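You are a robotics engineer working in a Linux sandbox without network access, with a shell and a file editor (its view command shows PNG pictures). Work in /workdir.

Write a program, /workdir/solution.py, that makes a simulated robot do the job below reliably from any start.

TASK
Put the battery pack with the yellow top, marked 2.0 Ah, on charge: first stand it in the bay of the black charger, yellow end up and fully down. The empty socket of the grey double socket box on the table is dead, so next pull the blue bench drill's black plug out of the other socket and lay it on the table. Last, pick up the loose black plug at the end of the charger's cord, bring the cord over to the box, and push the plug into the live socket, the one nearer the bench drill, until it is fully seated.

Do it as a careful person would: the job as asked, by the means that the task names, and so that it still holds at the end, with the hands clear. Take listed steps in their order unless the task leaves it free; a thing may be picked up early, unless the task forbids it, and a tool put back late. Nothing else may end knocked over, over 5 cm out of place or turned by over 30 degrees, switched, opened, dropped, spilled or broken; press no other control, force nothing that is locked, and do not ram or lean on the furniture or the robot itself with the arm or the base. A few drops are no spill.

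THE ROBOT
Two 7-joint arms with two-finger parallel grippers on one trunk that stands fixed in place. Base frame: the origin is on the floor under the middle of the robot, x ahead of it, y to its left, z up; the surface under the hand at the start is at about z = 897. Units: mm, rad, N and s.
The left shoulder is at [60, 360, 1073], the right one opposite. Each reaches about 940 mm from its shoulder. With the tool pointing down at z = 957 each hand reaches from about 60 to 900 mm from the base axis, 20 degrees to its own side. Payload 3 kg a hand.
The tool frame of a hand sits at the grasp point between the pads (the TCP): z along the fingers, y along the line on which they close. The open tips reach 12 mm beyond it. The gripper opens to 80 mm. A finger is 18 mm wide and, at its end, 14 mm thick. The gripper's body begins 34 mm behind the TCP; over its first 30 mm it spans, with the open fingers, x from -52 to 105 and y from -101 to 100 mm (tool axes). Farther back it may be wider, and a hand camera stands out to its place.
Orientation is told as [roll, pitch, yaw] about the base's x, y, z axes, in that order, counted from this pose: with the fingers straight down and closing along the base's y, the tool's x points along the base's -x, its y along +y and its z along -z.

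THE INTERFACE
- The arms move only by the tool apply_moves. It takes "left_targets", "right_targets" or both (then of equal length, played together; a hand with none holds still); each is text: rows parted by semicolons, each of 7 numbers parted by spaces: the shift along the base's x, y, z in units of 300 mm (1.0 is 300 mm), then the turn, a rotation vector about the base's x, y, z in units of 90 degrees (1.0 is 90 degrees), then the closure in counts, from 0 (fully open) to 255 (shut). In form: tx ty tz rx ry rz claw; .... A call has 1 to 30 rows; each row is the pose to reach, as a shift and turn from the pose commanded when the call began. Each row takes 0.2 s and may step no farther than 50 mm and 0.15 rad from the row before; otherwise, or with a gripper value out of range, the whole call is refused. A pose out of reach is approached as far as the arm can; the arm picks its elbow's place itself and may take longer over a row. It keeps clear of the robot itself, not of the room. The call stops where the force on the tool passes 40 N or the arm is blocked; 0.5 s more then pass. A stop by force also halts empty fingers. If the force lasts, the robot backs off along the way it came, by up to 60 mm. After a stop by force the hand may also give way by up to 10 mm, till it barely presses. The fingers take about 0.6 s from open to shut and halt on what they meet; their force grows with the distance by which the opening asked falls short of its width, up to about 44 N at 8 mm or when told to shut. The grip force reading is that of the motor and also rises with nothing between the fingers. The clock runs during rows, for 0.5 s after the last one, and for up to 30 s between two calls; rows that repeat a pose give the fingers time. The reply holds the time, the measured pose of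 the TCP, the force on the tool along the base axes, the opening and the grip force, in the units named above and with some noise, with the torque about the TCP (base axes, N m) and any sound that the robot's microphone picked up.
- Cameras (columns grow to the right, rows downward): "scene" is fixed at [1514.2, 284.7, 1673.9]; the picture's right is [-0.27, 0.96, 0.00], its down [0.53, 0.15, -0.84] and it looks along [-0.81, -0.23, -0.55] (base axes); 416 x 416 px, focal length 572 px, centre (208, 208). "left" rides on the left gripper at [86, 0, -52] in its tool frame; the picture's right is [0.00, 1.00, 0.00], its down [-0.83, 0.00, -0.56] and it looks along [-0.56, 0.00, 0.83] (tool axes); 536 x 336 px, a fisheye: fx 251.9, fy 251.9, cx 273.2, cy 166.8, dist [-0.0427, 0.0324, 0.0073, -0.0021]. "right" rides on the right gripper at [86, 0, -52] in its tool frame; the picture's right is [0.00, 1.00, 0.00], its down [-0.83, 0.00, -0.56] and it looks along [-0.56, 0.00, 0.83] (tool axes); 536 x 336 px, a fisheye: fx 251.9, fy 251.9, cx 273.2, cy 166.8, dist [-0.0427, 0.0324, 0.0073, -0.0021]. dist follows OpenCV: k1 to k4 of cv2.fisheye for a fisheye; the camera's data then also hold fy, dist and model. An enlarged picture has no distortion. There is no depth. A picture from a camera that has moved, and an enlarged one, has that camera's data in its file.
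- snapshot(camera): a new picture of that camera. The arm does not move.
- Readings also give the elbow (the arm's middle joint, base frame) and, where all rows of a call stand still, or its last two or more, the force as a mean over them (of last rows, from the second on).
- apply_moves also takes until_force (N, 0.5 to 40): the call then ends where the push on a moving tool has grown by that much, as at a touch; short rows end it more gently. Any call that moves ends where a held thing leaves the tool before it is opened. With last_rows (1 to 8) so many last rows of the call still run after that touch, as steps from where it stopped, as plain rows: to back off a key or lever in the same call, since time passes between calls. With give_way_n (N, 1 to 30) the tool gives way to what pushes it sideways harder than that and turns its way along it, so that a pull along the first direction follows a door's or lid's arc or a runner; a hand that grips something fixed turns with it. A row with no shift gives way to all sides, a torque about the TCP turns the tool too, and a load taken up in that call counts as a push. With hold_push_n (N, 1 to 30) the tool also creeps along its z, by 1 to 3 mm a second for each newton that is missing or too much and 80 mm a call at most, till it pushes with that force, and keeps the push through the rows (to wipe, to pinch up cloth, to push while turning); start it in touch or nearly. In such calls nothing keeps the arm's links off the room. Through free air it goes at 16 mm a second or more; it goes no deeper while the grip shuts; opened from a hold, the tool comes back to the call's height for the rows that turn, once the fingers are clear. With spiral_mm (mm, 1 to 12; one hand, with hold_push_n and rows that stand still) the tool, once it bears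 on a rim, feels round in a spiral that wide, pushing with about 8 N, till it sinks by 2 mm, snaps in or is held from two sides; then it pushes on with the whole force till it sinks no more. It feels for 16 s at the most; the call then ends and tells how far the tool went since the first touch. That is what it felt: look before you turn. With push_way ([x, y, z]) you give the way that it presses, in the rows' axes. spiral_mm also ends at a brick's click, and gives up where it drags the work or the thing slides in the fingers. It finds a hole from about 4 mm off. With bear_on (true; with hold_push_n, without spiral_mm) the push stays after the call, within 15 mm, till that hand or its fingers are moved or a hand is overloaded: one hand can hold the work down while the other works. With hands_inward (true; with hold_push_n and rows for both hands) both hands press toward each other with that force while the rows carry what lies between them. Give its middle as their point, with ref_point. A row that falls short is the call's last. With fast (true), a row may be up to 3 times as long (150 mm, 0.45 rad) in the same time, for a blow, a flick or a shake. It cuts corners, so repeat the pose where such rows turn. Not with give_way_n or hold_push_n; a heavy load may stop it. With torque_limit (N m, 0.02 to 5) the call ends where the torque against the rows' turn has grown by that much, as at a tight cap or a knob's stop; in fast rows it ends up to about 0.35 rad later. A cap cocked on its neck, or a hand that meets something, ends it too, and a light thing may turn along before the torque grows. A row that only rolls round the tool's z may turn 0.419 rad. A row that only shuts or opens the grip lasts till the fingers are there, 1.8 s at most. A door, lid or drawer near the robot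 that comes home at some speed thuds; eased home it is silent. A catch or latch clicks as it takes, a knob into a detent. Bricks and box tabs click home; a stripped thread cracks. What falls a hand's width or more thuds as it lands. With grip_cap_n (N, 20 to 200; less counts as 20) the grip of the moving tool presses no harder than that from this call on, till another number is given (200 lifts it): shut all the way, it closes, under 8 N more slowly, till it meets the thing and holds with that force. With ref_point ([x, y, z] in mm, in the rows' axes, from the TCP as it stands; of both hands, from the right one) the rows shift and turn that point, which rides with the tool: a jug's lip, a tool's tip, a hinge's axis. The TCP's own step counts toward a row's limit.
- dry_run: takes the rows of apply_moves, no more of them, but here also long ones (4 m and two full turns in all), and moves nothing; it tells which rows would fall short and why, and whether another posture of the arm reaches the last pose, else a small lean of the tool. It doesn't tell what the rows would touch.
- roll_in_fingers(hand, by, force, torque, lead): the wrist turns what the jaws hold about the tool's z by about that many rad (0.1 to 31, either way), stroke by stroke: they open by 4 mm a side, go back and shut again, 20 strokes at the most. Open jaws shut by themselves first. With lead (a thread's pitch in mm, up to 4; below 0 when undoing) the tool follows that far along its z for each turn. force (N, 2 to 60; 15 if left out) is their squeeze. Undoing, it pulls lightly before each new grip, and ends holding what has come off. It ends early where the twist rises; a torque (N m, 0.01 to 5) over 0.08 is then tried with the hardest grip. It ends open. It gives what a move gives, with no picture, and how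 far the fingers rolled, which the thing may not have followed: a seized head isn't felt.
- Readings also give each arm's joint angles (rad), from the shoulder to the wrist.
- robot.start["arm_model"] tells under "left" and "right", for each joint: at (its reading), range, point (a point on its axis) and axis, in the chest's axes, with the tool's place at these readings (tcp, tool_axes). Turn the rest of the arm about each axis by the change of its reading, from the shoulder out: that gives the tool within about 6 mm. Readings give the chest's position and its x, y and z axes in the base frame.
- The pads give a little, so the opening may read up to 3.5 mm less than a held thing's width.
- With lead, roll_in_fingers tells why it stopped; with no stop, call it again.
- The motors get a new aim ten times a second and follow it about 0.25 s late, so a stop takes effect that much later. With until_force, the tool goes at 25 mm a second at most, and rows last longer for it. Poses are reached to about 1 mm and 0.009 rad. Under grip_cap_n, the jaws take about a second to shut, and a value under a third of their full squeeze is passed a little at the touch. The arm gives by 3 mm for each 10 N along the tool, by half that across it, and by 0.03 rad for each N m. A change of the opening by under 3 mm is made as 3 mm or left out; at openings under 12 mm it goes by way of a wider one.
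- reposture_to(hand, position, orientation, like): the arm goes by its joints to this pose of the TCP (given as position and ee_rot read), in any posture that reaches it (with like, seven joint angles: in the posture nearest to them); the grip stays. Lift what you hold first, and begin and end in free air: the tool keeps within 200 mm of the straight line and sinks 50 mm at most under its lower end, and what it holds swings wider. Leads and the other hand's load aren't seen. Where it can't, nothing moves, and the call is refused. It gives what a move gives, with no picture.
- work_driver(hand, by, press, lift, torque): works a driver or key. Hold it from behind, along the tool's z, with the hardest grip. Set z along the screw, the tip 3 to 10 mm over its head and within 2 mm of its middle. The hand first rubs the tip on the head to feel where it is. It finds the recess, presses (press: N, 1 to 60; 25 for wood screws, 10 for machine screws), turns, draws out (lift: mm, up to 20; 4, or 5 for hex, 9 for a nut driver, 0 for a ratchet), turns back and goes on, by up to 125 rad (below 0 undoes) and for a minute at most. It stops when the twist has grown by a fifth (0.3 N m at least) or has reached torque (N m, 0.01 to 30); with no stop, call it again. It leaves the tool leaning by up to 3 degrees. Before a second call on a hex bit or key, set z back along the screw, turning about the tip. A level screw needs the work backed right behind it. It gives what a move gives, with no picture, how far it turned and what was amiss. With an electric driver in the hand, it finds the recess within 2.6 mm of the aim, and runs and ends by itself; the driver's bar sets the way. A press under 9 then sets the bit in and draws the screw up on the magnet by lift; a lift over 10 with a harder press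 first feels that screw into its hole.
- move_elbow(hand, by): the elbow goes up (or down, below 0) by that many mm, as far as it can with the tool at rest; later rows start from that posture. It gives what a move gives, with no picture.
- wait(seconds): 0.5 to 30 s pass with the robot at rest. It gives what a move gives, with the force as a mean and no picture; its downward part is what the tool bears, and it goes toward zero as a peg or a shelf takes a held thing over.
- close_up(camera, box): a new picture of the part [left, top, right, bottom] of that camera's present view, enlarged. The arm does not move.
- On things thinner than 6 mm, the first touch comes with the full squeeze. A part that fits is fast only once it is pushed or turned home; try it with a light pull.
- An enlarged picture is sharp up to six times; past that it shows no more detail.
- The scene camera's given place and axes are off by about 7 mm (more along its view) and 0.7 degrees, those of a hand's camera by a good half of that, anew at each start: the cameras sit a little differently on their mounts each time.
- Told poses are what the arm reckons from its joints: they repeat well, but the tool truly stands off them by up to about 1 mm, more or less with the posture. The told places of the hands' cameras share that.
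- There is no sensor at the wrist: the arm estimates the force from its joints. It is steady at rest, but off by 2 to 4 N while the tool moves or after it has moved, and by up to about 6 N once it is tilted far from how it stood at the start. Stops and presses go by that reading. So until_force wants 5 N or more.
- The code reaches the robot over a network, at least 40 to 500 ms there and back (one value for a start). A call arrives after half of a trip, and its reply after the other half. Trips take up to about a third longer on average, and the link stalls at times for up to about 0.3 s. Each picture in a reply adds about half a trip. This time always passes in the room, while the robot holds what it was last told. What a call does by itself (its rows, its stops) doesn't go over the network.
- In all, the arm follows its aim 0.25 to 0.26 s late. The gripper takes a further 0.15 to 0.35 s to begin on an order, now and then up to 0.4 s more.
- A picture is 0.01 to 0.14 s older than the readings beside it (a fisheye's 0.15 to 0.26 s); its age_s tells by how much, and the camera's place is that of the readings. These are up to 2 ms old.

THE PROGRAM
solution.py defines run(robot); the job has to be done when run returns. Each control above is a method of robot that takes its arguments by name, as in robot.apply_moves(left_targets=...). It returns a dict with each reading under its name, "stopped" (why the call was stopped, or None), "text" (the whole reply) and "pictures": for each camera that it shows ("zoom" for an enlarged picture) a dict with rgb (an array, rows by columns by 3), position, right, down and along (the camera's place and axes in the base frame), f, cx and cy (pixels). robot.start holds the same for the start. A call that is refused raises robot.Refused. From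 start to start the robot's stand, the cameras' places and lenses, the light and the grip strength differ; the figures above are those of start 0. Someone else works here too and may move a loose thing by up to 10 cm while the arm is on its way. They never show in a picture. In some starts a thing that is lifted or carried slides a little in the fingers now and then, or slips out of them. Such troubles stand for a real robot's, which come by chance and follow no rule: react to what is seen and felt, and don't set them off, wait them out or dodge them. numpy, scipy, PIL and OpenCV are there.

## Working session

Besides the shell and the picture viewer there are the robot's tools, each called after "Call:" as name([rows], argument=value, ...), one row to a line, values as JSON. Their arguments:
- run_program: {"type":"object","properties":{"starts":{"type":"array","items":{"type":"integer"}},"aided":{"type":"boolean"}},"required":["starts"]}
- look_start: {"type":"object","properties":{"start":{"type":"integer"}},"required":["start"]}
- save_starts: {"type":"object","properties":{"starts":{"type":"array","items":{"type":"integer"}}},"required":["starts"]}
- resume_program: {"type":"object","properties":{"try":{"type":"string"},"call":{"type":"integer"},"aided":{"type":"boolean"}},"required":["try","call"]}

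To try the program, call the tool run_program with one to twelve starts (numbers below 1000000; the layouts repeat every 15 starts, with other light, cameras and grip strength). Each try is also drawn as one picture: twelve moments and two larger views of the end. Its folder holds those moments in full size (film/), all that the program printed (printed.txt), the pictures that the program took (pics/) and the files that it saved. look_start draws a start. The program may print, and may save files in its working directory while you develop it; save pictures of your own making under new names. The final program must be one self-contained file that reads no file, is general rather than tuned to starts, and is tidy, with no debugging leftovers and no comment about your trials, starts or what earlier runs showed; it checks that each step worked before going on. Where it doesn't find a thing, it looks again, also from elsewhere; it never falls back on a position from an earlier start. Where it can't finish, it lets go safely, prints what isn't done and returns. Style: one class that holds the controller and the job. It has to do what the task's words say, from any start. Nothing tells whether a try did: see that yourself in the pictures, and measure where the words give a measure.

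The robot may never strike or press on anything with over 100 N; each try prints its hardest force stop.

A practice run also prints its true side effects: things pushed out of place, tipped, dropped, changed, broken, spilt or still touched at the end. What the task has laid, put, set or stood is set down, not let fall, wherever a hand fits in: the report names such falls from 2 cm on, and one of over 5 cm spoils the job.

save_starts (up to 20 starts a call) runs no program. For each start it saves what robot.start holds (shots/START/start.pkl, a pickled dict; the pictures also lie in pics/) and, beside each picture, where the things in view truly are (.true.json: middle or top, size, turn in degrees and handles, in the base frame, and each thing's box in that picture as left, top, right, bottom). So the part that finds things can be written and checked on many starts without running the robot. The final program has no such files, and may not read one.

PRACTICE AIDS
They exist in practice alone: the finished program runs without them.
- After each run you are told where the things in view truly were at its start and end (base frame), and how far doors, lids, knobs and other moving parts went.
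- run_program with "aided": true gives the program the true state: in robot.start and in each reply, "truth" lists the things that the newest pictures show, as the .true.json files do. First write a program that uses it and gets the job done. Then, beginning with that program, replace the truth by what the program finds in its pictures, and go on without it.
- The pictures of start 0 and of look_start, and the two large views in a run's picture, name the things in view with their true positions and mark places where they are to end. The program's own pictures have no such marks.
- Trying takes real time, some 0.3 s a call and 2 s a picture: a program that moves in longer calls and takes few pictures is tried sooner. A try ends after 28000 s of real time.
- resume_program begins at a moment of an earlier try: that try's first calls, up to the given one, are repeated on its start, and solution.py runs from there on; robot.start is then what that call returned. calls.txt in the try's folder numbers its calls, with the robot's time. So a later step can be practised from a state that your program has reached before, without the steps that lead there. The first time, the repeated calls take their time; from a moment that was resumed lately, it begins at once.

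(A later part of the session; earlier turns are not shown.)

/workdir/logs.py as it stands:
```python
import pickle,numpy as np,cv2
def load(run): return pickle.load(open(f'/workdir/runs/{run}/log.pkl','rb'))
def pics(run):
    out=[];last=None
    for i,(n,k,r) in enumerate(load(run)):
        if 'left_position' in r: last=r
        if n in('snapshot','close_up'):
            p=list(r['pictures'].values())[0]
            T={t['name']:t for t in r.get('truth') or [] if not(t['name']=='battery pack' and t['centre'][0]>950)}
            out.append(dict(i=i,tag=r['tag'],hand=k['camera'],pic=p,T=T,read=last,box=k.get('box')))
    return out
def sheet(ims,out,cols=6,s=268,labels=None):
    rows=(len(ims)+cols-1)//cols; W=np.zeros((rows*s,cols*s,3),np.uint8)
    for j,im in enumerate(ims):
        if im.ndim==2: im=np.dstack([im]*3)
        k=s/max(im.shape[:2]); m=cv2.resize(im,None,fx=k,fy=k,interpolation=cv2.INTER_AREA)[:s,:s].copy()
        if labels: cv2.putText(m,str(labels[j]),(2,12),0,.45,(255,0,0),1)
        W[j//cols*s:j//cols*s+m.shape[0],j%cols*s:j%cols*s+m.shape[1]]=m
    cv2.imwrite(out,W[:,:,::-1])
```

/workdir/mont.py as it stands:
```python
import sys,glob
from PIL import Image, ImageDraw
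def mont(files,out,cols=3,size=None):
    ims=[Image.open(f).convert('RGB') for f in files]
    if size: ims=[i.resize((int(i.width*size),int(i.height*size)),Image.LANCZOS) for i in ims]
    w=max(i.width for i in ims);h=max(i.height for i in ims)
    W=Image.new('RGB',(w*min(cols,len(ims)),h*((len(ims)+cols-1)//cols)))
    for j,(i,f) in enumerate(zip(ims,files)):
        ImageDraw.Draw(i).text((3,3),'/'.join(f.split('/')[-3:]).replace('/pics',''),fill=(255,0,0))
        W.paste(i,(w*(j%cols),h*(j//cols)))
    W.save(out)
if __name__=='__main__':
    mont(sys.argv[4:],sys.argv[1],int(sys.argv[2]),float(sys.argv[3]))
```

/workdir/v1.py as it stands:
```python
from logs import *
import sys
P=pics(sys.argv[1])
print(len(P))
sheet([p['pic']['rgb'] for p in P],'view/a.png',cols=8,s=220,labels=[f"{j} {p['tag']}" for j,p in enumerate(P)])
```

View /workdir/view/a.png

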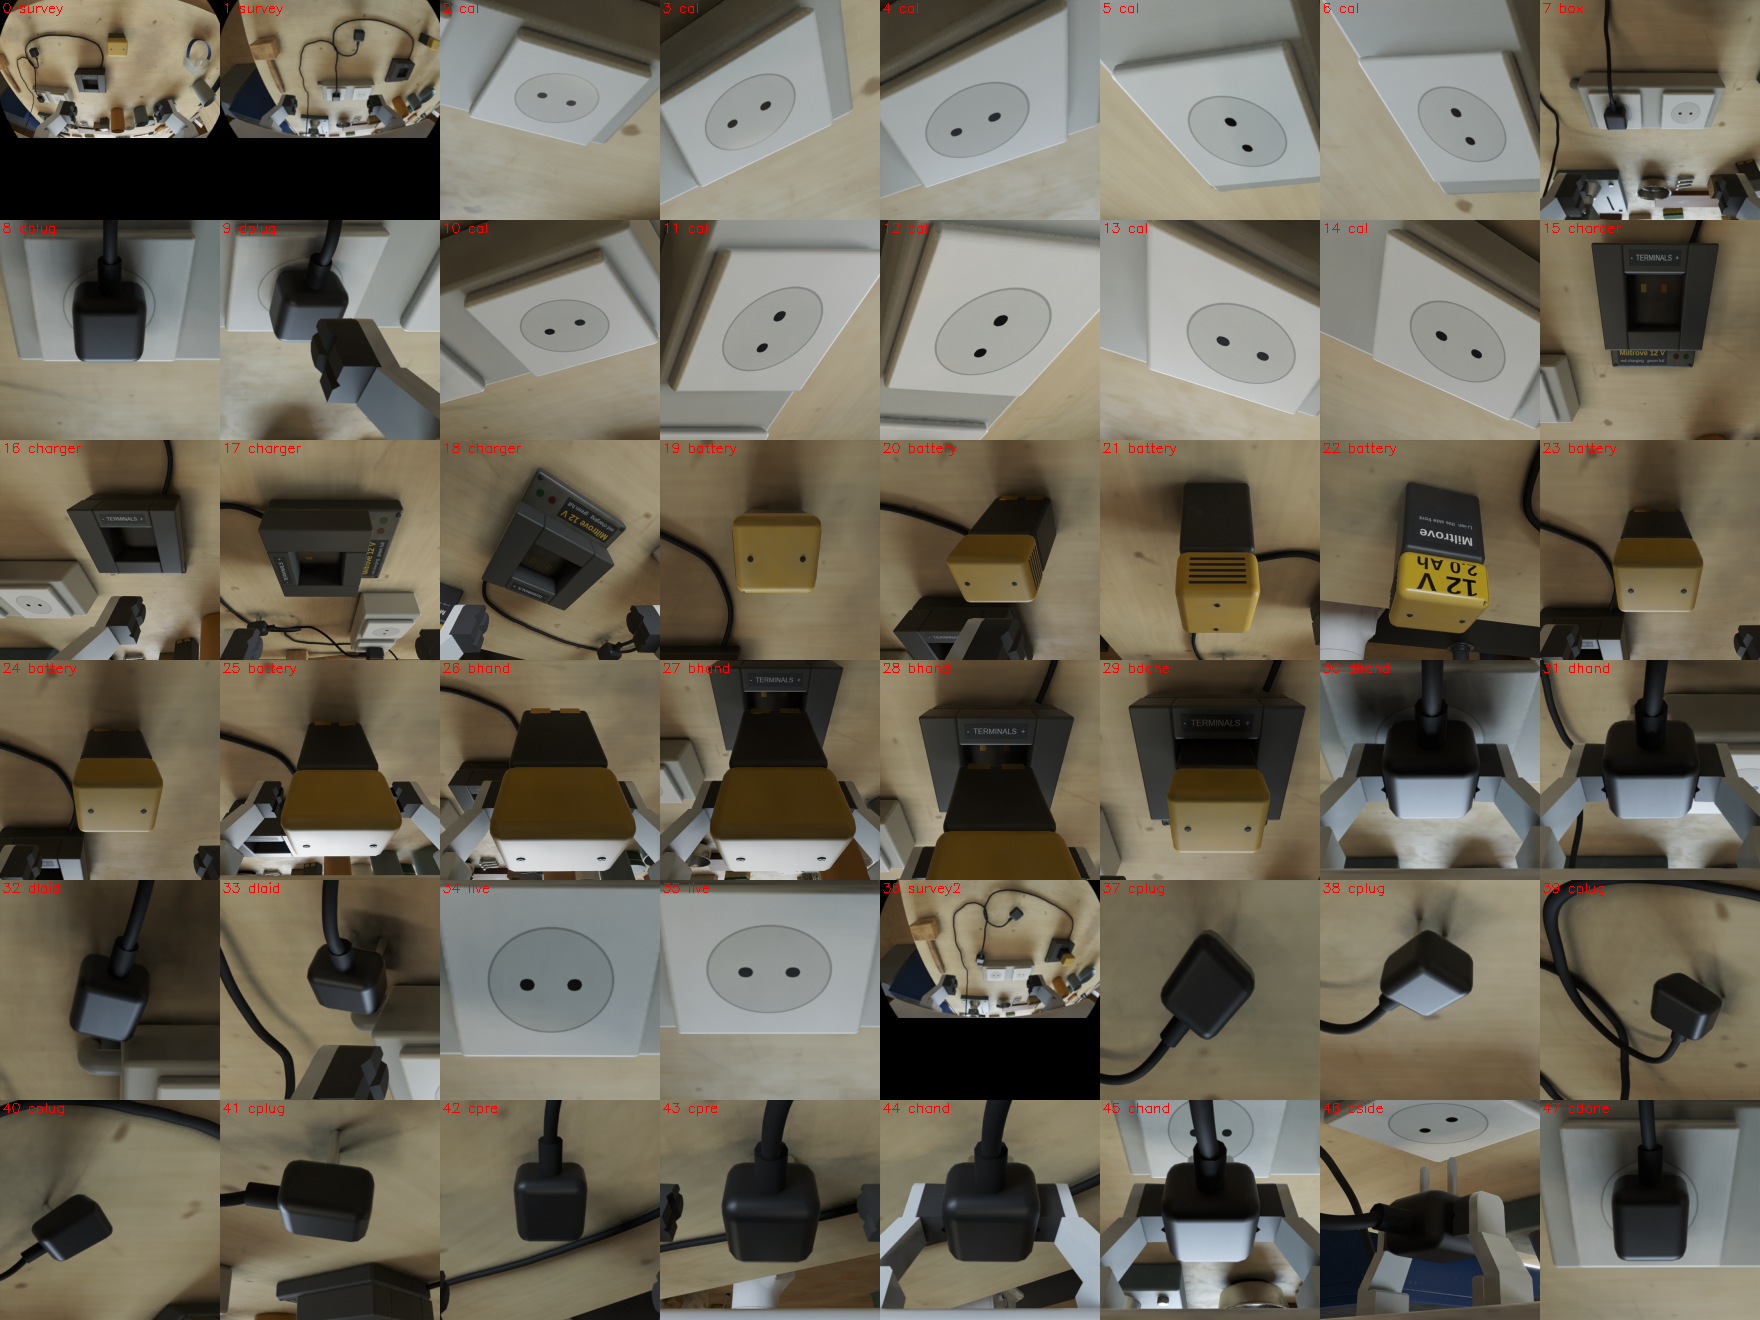

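```bash
cd /workdir; python v1.py 008_start2; cp view/a.png view/b.png; python v1.py 008_start4
```

```text
48
48
```

View /workdir/view/b.png

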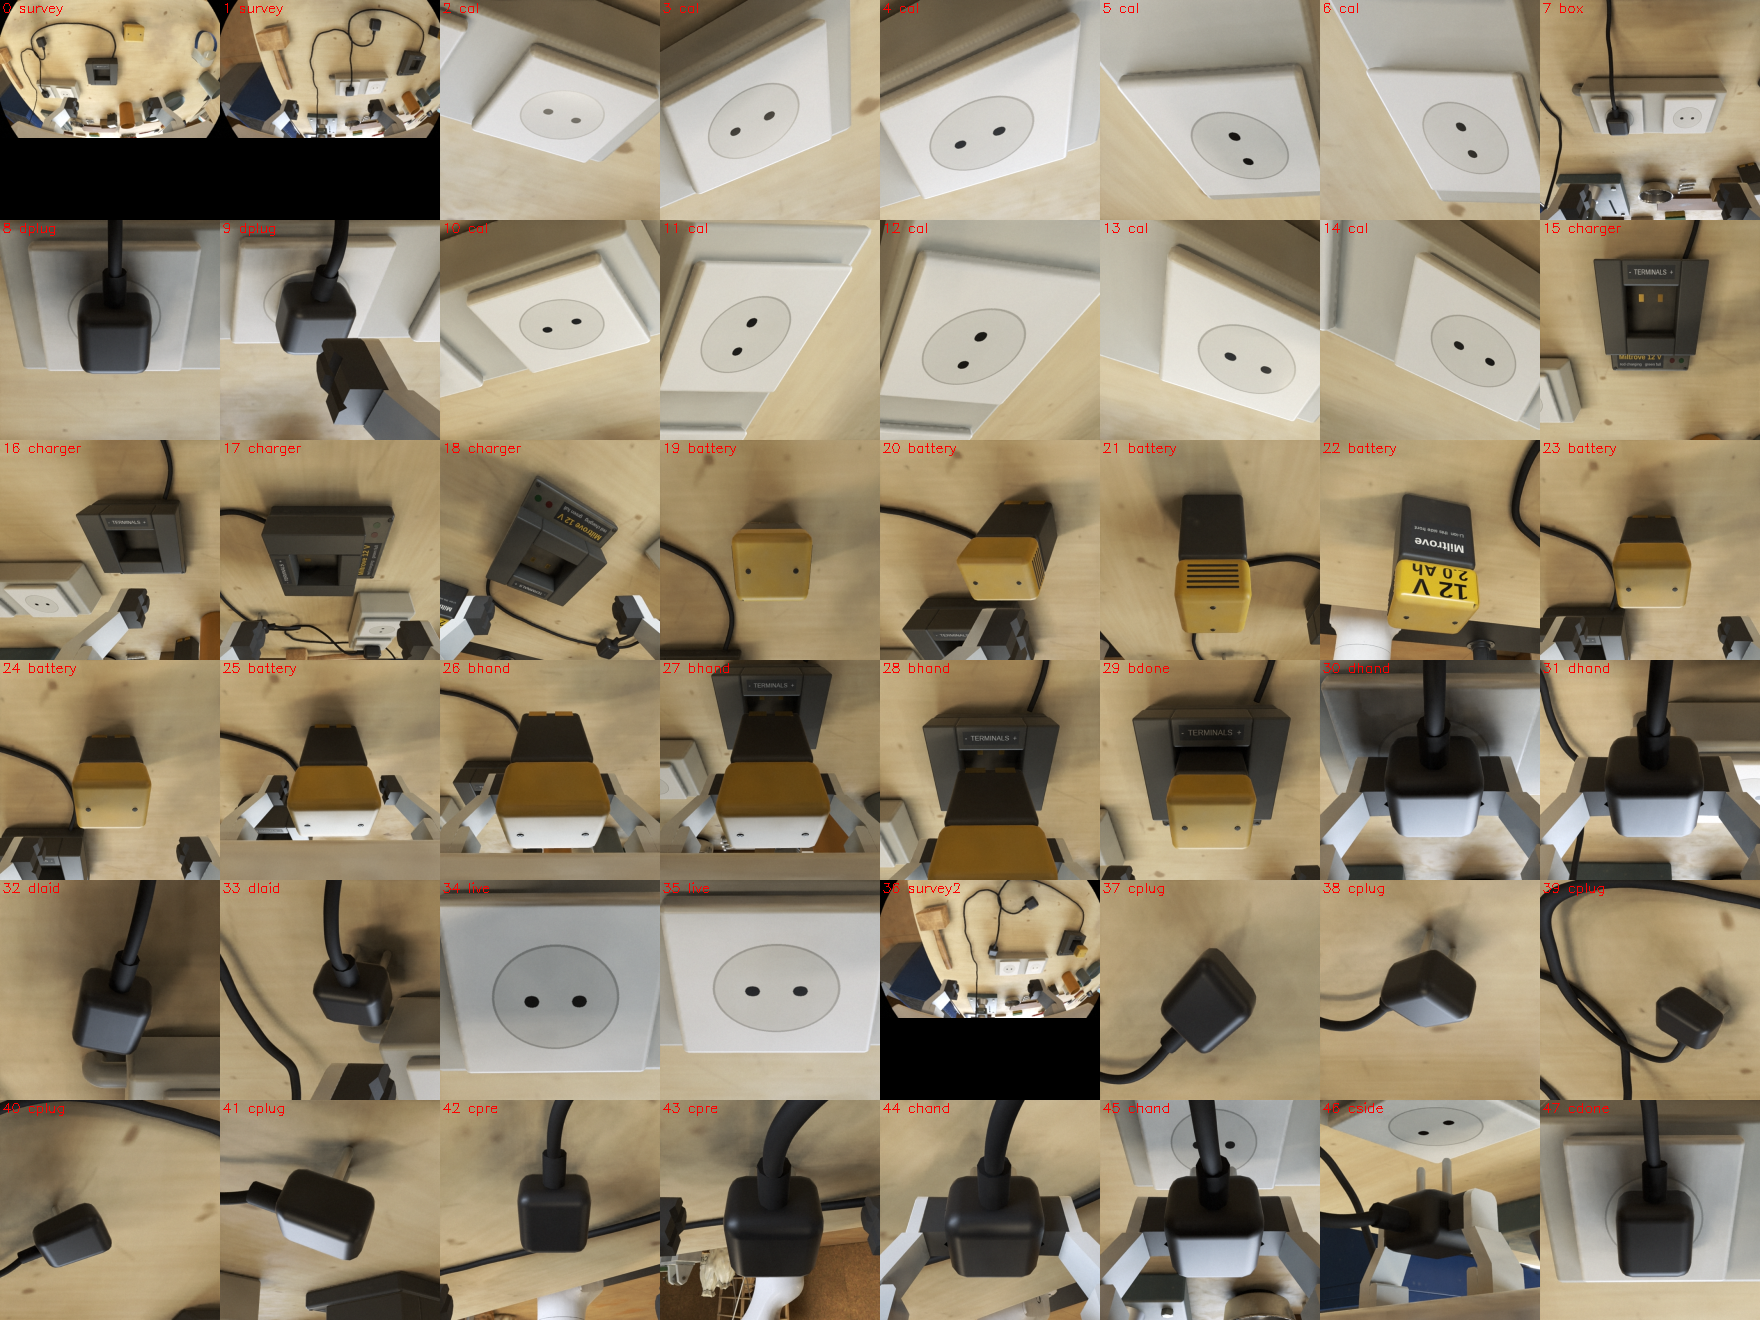

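View /workdir/view/a.png

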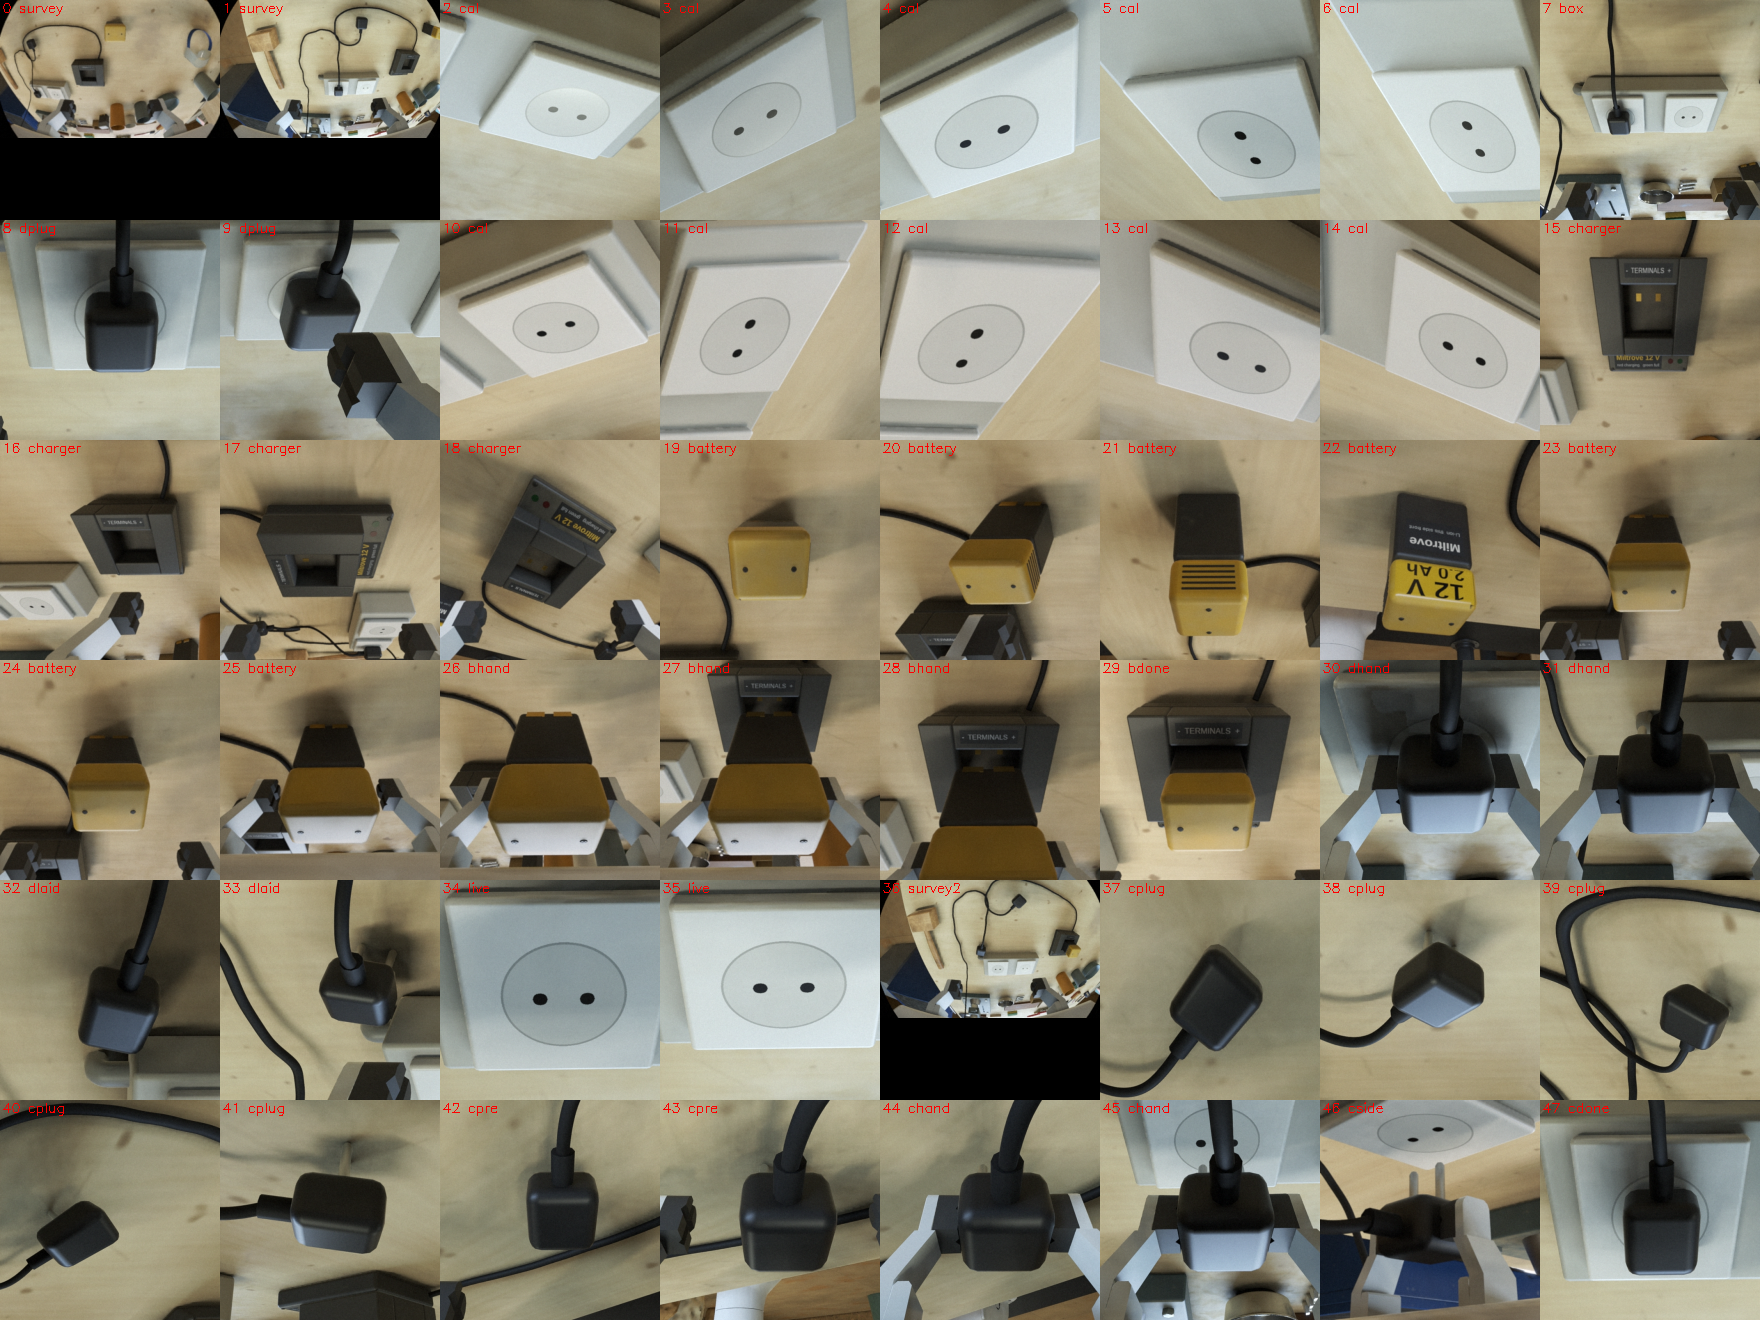

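```bash
cd /workdir; cat > vis.py <<'E'
import numpy as np, cv2
from scipy.spatial.transform import Rotation as Rot
from scipy.optimize import least_squares
from scipy import ndimage as ndi
def mkview(pic,mount=np.zeros(6)):
    A=np.array([pic['right'],pic['down'],pic['along']],float).T
    u,_,vt=np.linalg.svd(A); A=u@vt
    return dict(rgb=pic['rgb'],pos=np.array(pic['position'])+A@mount[:3],A=A@Rot.from_rotvec(mount[3:]).as_matrix(),f=pic['f'],c=np.array([pic['cx'],pic['cy']]),dist=pic.get('dist'))
def project(v,P):
    c=(np.asarray(P,float)-v['pos'])@v['A']
    if v['dist'] is None: return c[...,:2]/np.maximum(c[...,2:],1e-3)*v['f']+v['c']
    r=np.hypot(c[...,0],c[...,1])+1e-9; th=np.arctan2(r,c[...,2]); k=v['dist']
    td=th*(1+k[0]*th**2+k[1]*th**4+k[2]*th**6+k[3]*th**8)
    return c[...,:2]*(td/r)[...,None]*v['f']+v['c']
def sample(img,uv):
    return cv2.remap(img,uv[...,0].astype(np.float32)-.5,uv[...,1].astype(np.float32)-.5,cv2.INTER_LINEAR,borderMode=cv2.BORDER_REPLICATE)
def grid(c,half,res):
    a=np.arange(-half,half+res/2,res); X,Y=np.meshgrid(a,a,indexing='ij')
    return np.dstack([X+c[0],Y+c[1],np.full_like(X,c[2])])
def holes(v,c,half=32,res=.25):
    G=grid(c,half,res); g=sample(v['rgb'].astype(np.float32).mean(2),project(v,G))
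    bg=cv2.morphologyEx(cv2.GaussianBlur(g,(0,0),2),cv2.MORPH_CLOSE,cv2.getStructuringElement(2,(41,41)))
    d=1-g/bg
    s=cv2.GaussianBlur(d,(0,0),1.5/res)-cv2.GaussianBlur(d,(0,0),3.5/res)
    pk=np.argwhere((s==ndi.maximum_filter(s,21))&(s>.03))
    best=None
    for i in range(len(pk)):
        for j in range(i):
            if abs(np.linalg.norm(pk[i]-pk[j])*res-19)<2.5:
                q=min(s[tuple(pk[i])],s[tuple(pk[j])])
                if best is None or q>best[0]: best=(q,pk[i],pk[j])
    if best is None: return None
    out=[]
    for p in best[1:]:
        m=np.linalg.norm(G-G[tuple(p)],axis=2)<4.5
        top=np.percentile(d[m],90); w=np.clip((d-.25*top)/(.5*top),0,1)*m
        out.append((G*w[...,None]).sum((0,1))/w.sum())
    out.sort(key=lambda p:p[1])
    return np.array(out),best[0],np.sqrt(w.sum()*res*res/np.pi)*2
E
cat > t1.py <<'E'
from vis import *; from logs import *
np.set_printoptions(precision=2,suppress=True,linewidth=160)
M={}
for run in ('008_start0','008_start2','008_start4'):
    P=pics(run); T=load(run)[0][2]['truth']; S=np.array([t for t in T if t['name']=='socket'][0].get('centre') or [t for t in T if t['name']=='socket'][0]['top'])*[1,1,0]+[0,113,951]
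    print(run,S)
    for h in('right','left'):
        ps=[p for p in P if p['tag']=='cal' and p['hand']==h]; obs=[]
        for p in ps:
            v=mkview(p['pic']); H,q,dia=holes(v,S); obs.append(project(v,H))
        def res(x):
            Hs=x[6:9]+np.outer([-.5,.5],[-np.sin(x[9]),np.cos(x[9]),0])*x[10]
            r=[]
            for p,o in zip(ps,obs):
                v=mkview(p['pic'],x[:6]); e=(project(v,Hs)-o)*np.linalg.norm(v['pos']-x[6:9])/v['f']
                r+=[e.mean(0)/.25,(e[1]-e[0])/.06]
            return np.r_[np.concatenate(r),x[:3]/3,x[3:6]/.005,(x[8]-951)/ZS]
        for ZS in(.3,30):
            f=least_squares(res,np.r_[np.zeros(6),S,0,19],x_scale=np.r_[1,1,1,.005,.005,.005,1,1,1,.05,1]); x=f.x
            print(h,x[:3],x[3:6]*1000,x[6:9],np.round(x[9:],3),'rms',np.sqrt(np.mean(f.fun[:20]**2)).round(2),round(dia,2))
            if ZS<1: M[run,h]=x[:6]
        if h=='right':
            for p in P:
                if p['tag']=='live':
                    H=holes(mkview(p['pic'],M[run,h]),S-[0,113,0])[0]; print('   live',H.mean(0),np.linalg.norm(H[1]-H[0]).round(2))
pickle.dump(M,open('mounts.pkl','wb'))
E
python t1.py; python - <<'E'
import sys; sys.path.insert(0,'/workdir')
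from logs import *
P=pics('008_start0'); p=P[2]['pic']; print({k:v for k,v in p.items() if k!='rgb'},P[2]['box']); p=P[0]['pic']; print({k:v for k,v in p.items() if k!='rgb'})
print(P[0]['read'].keys()); print(P[0]['read']['left_position'],P[0]['read']['left_ee_rot'])
E
```

```text
008_start0 [800. -27. 951.]
right [-0.61  1.15 -5.11] [-8.68  6.64 -4.87] [799.8  -19.67 950.62] [ 0.   18.98] rms 0.48 5.51
right [-0.6   0.82 -4.82] [-8.6   6.52 -4.81] [799.9  -19.64 950.05] [ 0.   18.99] rms 0.38 5.51
   live [ 800.19 -139.55  951.  ] 18.97
   live [ 799.73 -139.63  951.  ] 18.96
left [-4.67 -1.61  9.32] [-4.6   4.59 -5.7 ] [799.94 -19.6  951.09] [ 0.   19.02] rms 0.34 6.12
left [-4.67 -1.54  9.25] [-4.61  4.63 -5.77] [799.93 -19.58 951.2 ] [ 0.   19.02] rms 0.34 6.12
008_start2 [750.  23. 951.]
right [-0.93 -3.59 -5.31] [ 1.4  -2.23  3.33] [750.23  30.62 950.92] [ 0.   19.03] rms 0.37 5.71
right [-0.93 -3.68 -5.24] [ 1.4  -2.27  3.37] [750.25  30.62 950.78] [ 0.   19.04] rms 0.36 5.71
   live [750.66 -89.62 951.  ] 19.08
   live [750.36 -89.34 951.  ] 19.05
left [-1.25 -1.92 -6.3 ] [0.31 0.51 2.53] [750.01  30.18 951.03] [ 0.   18.99] rms 0.45 5.63
left [-1.25 -1.89 -6.33] [0.31 0.52 2.5 ] [750.01  30.19 951.09] [ 0.   18.99] rms 0.45 5.63
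008_start4 [750. -27. 951.]
right [-4.72 -3.22 -5.73] [ 0.51 -0.94  8.43] [749.78 -20.07 950.8 ] [ 0.   18.94] rms 0.47 5.66
right [-4.71 -3.43 -5.53] [ 0.54 -1.03  8.48] [749.82 -20.06 950.47] [ 0.   18.94] rms 0.43 5.66
   live [ 749.76 -139.52  951.  ] 18.91
   live [ 749.36 -139.65  951.  ] 18.9
left [ 0.81 -1.83 -1.7 ] [7.   3.39 3.8 ] [749.87 -19.6  951.22] [ 0.   19.01] rms 0.33 5.67
left [ 0.81 -1.62 -1.9 ] [6.97 3.46 3.68] [749.83 -19.55 951.57] [ 0. 19.] rms 0.26 5.67
{'position': array([ 544.7, -140.8, 1150.6]), 'right': array([-4.102e-01,  9.120e-01,  2.000e-04]), 'down': array([0.6365, 0.2862, 0.7162]), 'along': array([ 0.6531,  0.294 , -0.6979]), 'f': 1420.4, 'cx': 269.3, 'cy': 39.4, 'age_s': 0.236} [228, 160, 318, 250]
{'position': array([ 393.7,  259.6, 1251.8]), 'right': array([-1.8e-03,  1.0e+00, -6.0e-04]), 'down': array([0.8277, 0.0019, 0.5611]), 'along': array([ 5.611e-01,  5.000e-04, -8.277e-01]), 'f': 251.9, 'cx': 273.2, 'cy': 166.8, 'fy': 251.9, 'dist': array([-0.0427,  0.0324,  0.0073, -0.0021]), 'model': 'fisheye', 'age_s': 0.237}
dict_keys(['stopped', 'text', 'time_s', 'left_position', 'left_ee_rot', 'left_ft_force', 'left_mean force', 'left_wrist_torque', 'left_opening', 'left_finger_force', 'left_joint angles', 'left_elbow', 'right_position', 'right_ee_rot', 'right_ft_force', 'right_mean force', 'right_wrist_torque', 'right_opening', 'right_finger_force', 'right_joint angles', 'right_elbow', "left joints allow a turn about the tool's z of", 'chest position', 'chest axes', 'truth', 'pictures', 'tag'])
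[479.8, 259.7, 1199.7] [0.0, 0.0, 0.002]
```

```bash
cd /workdir; cat >> vis.py <<'E'
def block(size,centre,radius):
    o=np.array([(i,j,3-i-j) for i in range(4) for j in range(4-i)],float); o/=np.linalg.norm(o,axis=1)[:,None]
    s=np.array([(a,b,c) for a in(-1,1) for b in(-1,1) for c in(-1,1)])
    return (s[:,None]*(np.array(size)/2-radius+radius*o)).reshape(-1,3)+centre
def rod(a,b,radius):
    a,b=np.array(a,float),np.array(b,float); u,w=np.linalg.svd((b-a)[None])[2][1:]
    t=np.arange(16)*np.pi/8; ring=radius*(np.outer(np.cos(t),u)+np.outer(np.sin(t),w))
    return np.r_[a+ring,b+ring]
def feats(v):
    if 'F' not in v:
        c=cv2.GaussianBlur(v['rgb'].astype(np.float32),(0,0),1.5)
        L=c.mean(2); ref=np.percentile(L,80)
        v['F']=np.dstack([np.sqrt(L/ref),np.log((c[...,0]+.15*ref)/(c[...,2]+.15*ref))])
    return v['F']
def hull(v,P):
    uv=project(v,P); i=cv2.convexHull(uv.astype(np.float32),returnPoints=False)[:,0]
    return uv[i],i
def inside(poly,uv,margin=0):
    e=np.roll(poly,-1,0)-poly; n=np.c_[e[:,1],-e[:,0]]/(np.linalg.norm(e,axis=1)[:,None]+1e-9)
    return ((uv@n.T-(poly*n).sum(1))<margin).all(1)
def outline(v,parts,R,t,gap=1.5):
    """returns part index, vertex idx a,b, frac, normals"""
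    W=[p@R.T+t for _,p in parts]; H=[hull(v,w) for w in W]; far=[np.linalg.norm(w.mean(0)-v['pos']) for w in W]
    s=v['f']/((t-v['pos'])@v['A'][:,2]); out=[]
    for k,(poly,idx) in enumerate(H):
        if parts[k][0]=='hide': continue
        e=np.roll(poly,-1,0)-poly; l=np.linalg.norm(e,axis=1); c=np.r_[0,np.cumsum(l)]
        a=np.arange(1,c[-1],9.); j=np.searchsorted(c,a,'right')-1; fr=(a-c[j])/l[j]
        uv=poly[j]+e[j]*fr[:,None]; n=np.c_[e[j,1],-e[j,0]]/l[j,None]
        ok=(uv>4).all(1)&(uv<np.array(v['rgb'].shape[1::-1])-4).all(1)
        for m,(q,_) in enumerate(H):
            if m!=k and (parts[m][0] in(parts[k][0],'hide') or far[m]<far[k]): ok&=~inside(q,uv,s*.7)
        for q in v.get('hidden',[]): ok&=~inside(q,uv)
        out.append((k,idx[j][ok],np.roll(idx,-1)[j][ok],fr[ok],n[ok]))
    return out,s
def pts(parts,ol): return np.concatenate([parts[k][1][a]*(1-f[:,None])+parts[k][1][b]*f[:,None] for k,a,b,f,n in ol])
def search(v,uv,n,yellow,reach):
    step=max(1,reach/16); d=np.arange(-20,21)*step; tg=n[:,::-1]*[1,-1]
    prof=np.mean([sample(feats(v),uv[:,None]+n[:,None]*d[:,None]+o*tg[:,None]) for o in(-3,0,3)],0)
    g=ndi.gaussian_filter1d(prof,max(1,2/step),1,order=1)*max(1,2/step)*3.5
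    s=np.where(yellow[:,None],np.maximum(-g[...,1],0)*.7+np.abs(g[...,0])*.5,np.maximum(g[...,0],0)+np.maximum(g[...,1],0)*.7)
    peak=(s[:,1:-1]>=s[:,:-2])&(s[:,1:-1]>s[:,2:])
    j=np.argmax(s[:,1:-1]*peak*np.exp(-.5*(d[1:-1]/reach*1.3)**2),1)+1; i=np.arange(len(j))
    a,b,c=s[i,j-1],s[i,j],s[i,j+1]
    off=d[j]+step*np.clip(.5*(a-c)/np.minimum(a-2*b+c,-1e-6),-.5,.5)
    return off,np.clip(b/.25,0,1)*peak[i,j-1]
def draw(v,parts,R,t,col=(255,0,0)):
    im=v['rgb'].copy(); ol,s=outline(v,parts,R,t); uv=project(v,pts(parts,ol)@R.T+t)
    for u in uv: cv2.circle(im,(int((u[0]-.5)*16),int((u[1]-.5)*16)),24,col,-1,cv2.LINE_AA,4)
    for q in v.get('hidden',[]): cv2.polylines(im,[q.astype(np.int32)],True,(0,255,0),1)
    return im
def devfit(model,dims,groups,sig,reaches=(5,4,3,2,1.5,1,1,1),dsig=5):
    """groups: list of (views,R,t)."""
    nd=len(dims); x=np.zeros(nd+6*len(groups))
    def pose(x,g):
        _,R,t=groups[g]; y=x[nd+6*g:nd+6*g+6]; return R@Rot.from_rotvec(y[3:]).as_matrix(),t+R@y[:3]
    for reach in reaches:
        parts=model(dims+x[:nd]); obs=[]
        for g,(views,_,_) in enumerate(groups):
            R,t=pose(x,g)
            for v in views:
                ol,s=outline(v,parts,R,t); uv=project(v,pts(parts,ol)@R.T+t); n=np.concatenate([o[4] for o in ol])
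                yel=np.concatenate([[parts[o[0]][0]=='yellow']*len(o[1]) for o in ol]).astype(bool)
                off,w=search(v,uv,n,yel,max(5,reach*s)); obs.append((g,v,ol,n,(uv*n).sum(1)+off,w,s))
        def res(x):
            parts=model(dims+x[:nd]); r=[]
            for g,v,ol,n,tg,w,s in obs:
                R,t=pose(x,g); r.append(((project(v,pts(parts,ol)@R.T+t)*n).sum(1)-tg)/s)
            return np.concatenate(r)
        w0=np.concatenate([o[5] for o in obs]); P=np.r_[np.ones(nd)*dsig,np.tile(sig,len(groups))]
        r=res(x); J=np.array([(res(x+e*1e-4)-r)/1e-4 for e in np.eye(len(x))]).T; dx=np.zeros(len(x))
        for _ in range(5):
            e=r+J@dx; w=w0/(1+(e/(.25*reach))**2)
            dx=-np.linalg.solve(J.T@(J*w[:,None])+np.diag(1/P**2),J.T@(w*r)+x/P**2)
        x+=dx
    return dims+x[:nd],[pose(x,g) for g in range(len(groups))],np.median(np.abs(e))
E
cat > t2.py <<'E'
from vis import *; from logs import *
np.set_printoptions(precision=2,suppress=True,linewidth=160)
M=pickle.load(open('mounts.pkl','rb')); runs=('008_start0','008_start2','008_start4'); PP={r:pics(r) for r in runs}
def V(run,idx): return [mkview(PP[run][i]['pic'],M[run,PP[run][i]['hand']]) for i in idx]
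def show(parts,groups,poses,out,cols=5,s=350):
    sheet([draw(v,parts,*p) for (vs,_,_),p in zip(groups,poses) for v in vs],out,cols,s)
if __name__=='__main__':
    bat=lambda d:[('yellow',block((d[0],d[1],d[2]),(0,0,46-d[2]/2),d[3])),('dark',block((d[4],d[5],92-d[2]+3),(0,0,-46+(95-d[2])/2),d[6]))]
    g=[(V(r,range(19,24)),np.eye(3),np.array(PP[r][19]['T']['battery pack']['centre'],float)) for r in runs]
    d,ps,e=devfit(bat,np.array([48,56,32,4,44,52,3.]),g,[3,3,3,.01,.01,.1]); print(d,e)
    for R,t in ps: print(t,Rot.from_matrix(R).as_euler('xyz',degrees=True))
    show(bat(d),g[:1],ps,'view/a.png')
    ch=lambda d:[('dark',block((d[0],d[1],d[2]),(d[3],0,d[2]/2),d[4])),('dark',block((d[5],d[6],d[7]),(45+d[5]/2,0,d[7]/2),2))]
    g=[(V(r,range(15,19)),np.eye(3),np.array(PP[r][15]['T']['battery charger']['centre'],float)*[1,1,0]+[-17,0,897]) for r in runs]
    d,ps,e=devfit(ch,np.array([100,120,50,0,2,40,100,22.]),g,[.2,3,3,.01,.01,.1],reaches=(10,8,5,4,3,2,1.5,1,1)); print(d,e)
    for R,t in ps: print(t,Rot.from_matrix(R).as_euler('xyz',degrees=True))
    show(ch(d),g[:1],ps,'view/b.png',4,440)
E
python t2.py; python mont.py view/c.png 1 1 view/a.png view/b.png
```

```text
[47.87 55.77 32.95  6.16 44.86 53.03  2.92] 0.18504913306573206
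[509.86 270.24 943.51] [-0.02 -0.13 -0.29]
[460.07 320.12 943.16] [ 0.1  -0.18 -0.04]
[459.63 270.41 943.62] [0.04 0.03 0.25]
[100.01 120.03  49.35  -0.18   3.42  39.34 119.05  17.39] 0.20907052710231813
[679.9  170.11 898.02] [-0.17 -0.08  0.11]
[630.14 220.08 897.62] [ 0.03  0.07 -0.06]
[629.96 170.24 897.87] [-0.17  0.07 -0.01]
```

View /workdir/view/c.png

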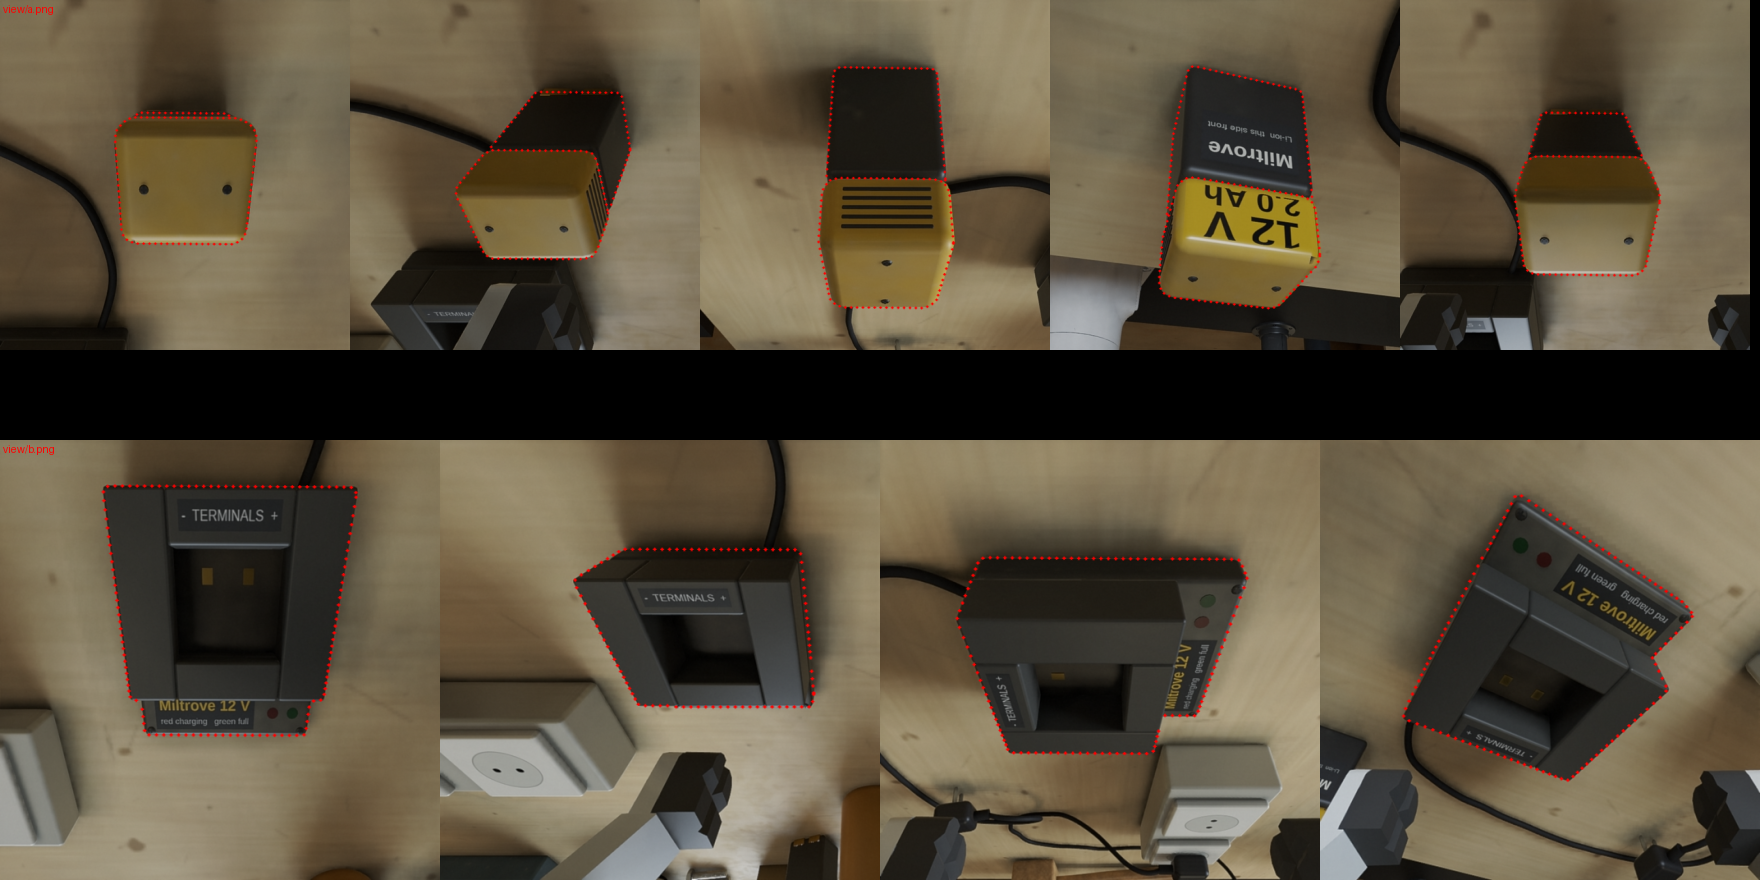

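```bash
cd /workdir; cat > t3.py <<'E'
from t2 import *
pl=lambda d:[('dark',block((d[0],d[1],d[2]),(0,0,0),d[3])),('dark',rod((-15,0,d[4]),(-20-d[5],0,d[4]),d[6]))]
g=[]
for r in runs:
    T=PP[r][37]['T']['charger plug']; R=Rot.from_euler('xyz',(0,-T['tilt'],T['yaw']+90),degrees=True).as_matrix()
    print(T['centre'],T['yaw'],T['tilt'])
    g.append((V(r,range(37,44)),R,T['centre']+R@[0,0,9.5]))
d,ps,e=devfit(pl,np.array([40,36,26,6,0,15,5.5]),g,[3,3,3,.2,.2,.2]); print(d,e)
for R,t in ps: print(t,t-R@[0,0,9.5],Rot.from_matrix(R).as_euler('xyz',degrees=True))
parts=pl(d)+[('pin',rod((0,y,-13),(0,y,-32),2.2)) for y in(-9.5,9.5)]
show(parts,g[:2],ps,'view/a.png',5,350)
E
python t3.py
```

```text
[527.0, -77.0, 919.0] 50.0 9
[479.0, -30.0, 918.0] 45.0 21
[477.0, -77.0, 919.0] 51.0 9
[39.29 35.18 25.35  6.28  0.92 15.86  5.32] 0.16790476230614687
[527.94 -77.92 928.3 ] [526.9  -76.98 918.9 ] [ -0.3   -8.48 139.94]
[481.77 -32.62 926.94] [479.45 -30.16 918.06] [ -0.46 -20.84 134.61]
[477.84 -78.13 927.82] [476.79 -77.15 918.43] [ -0.53  -8.67 140.58]
```

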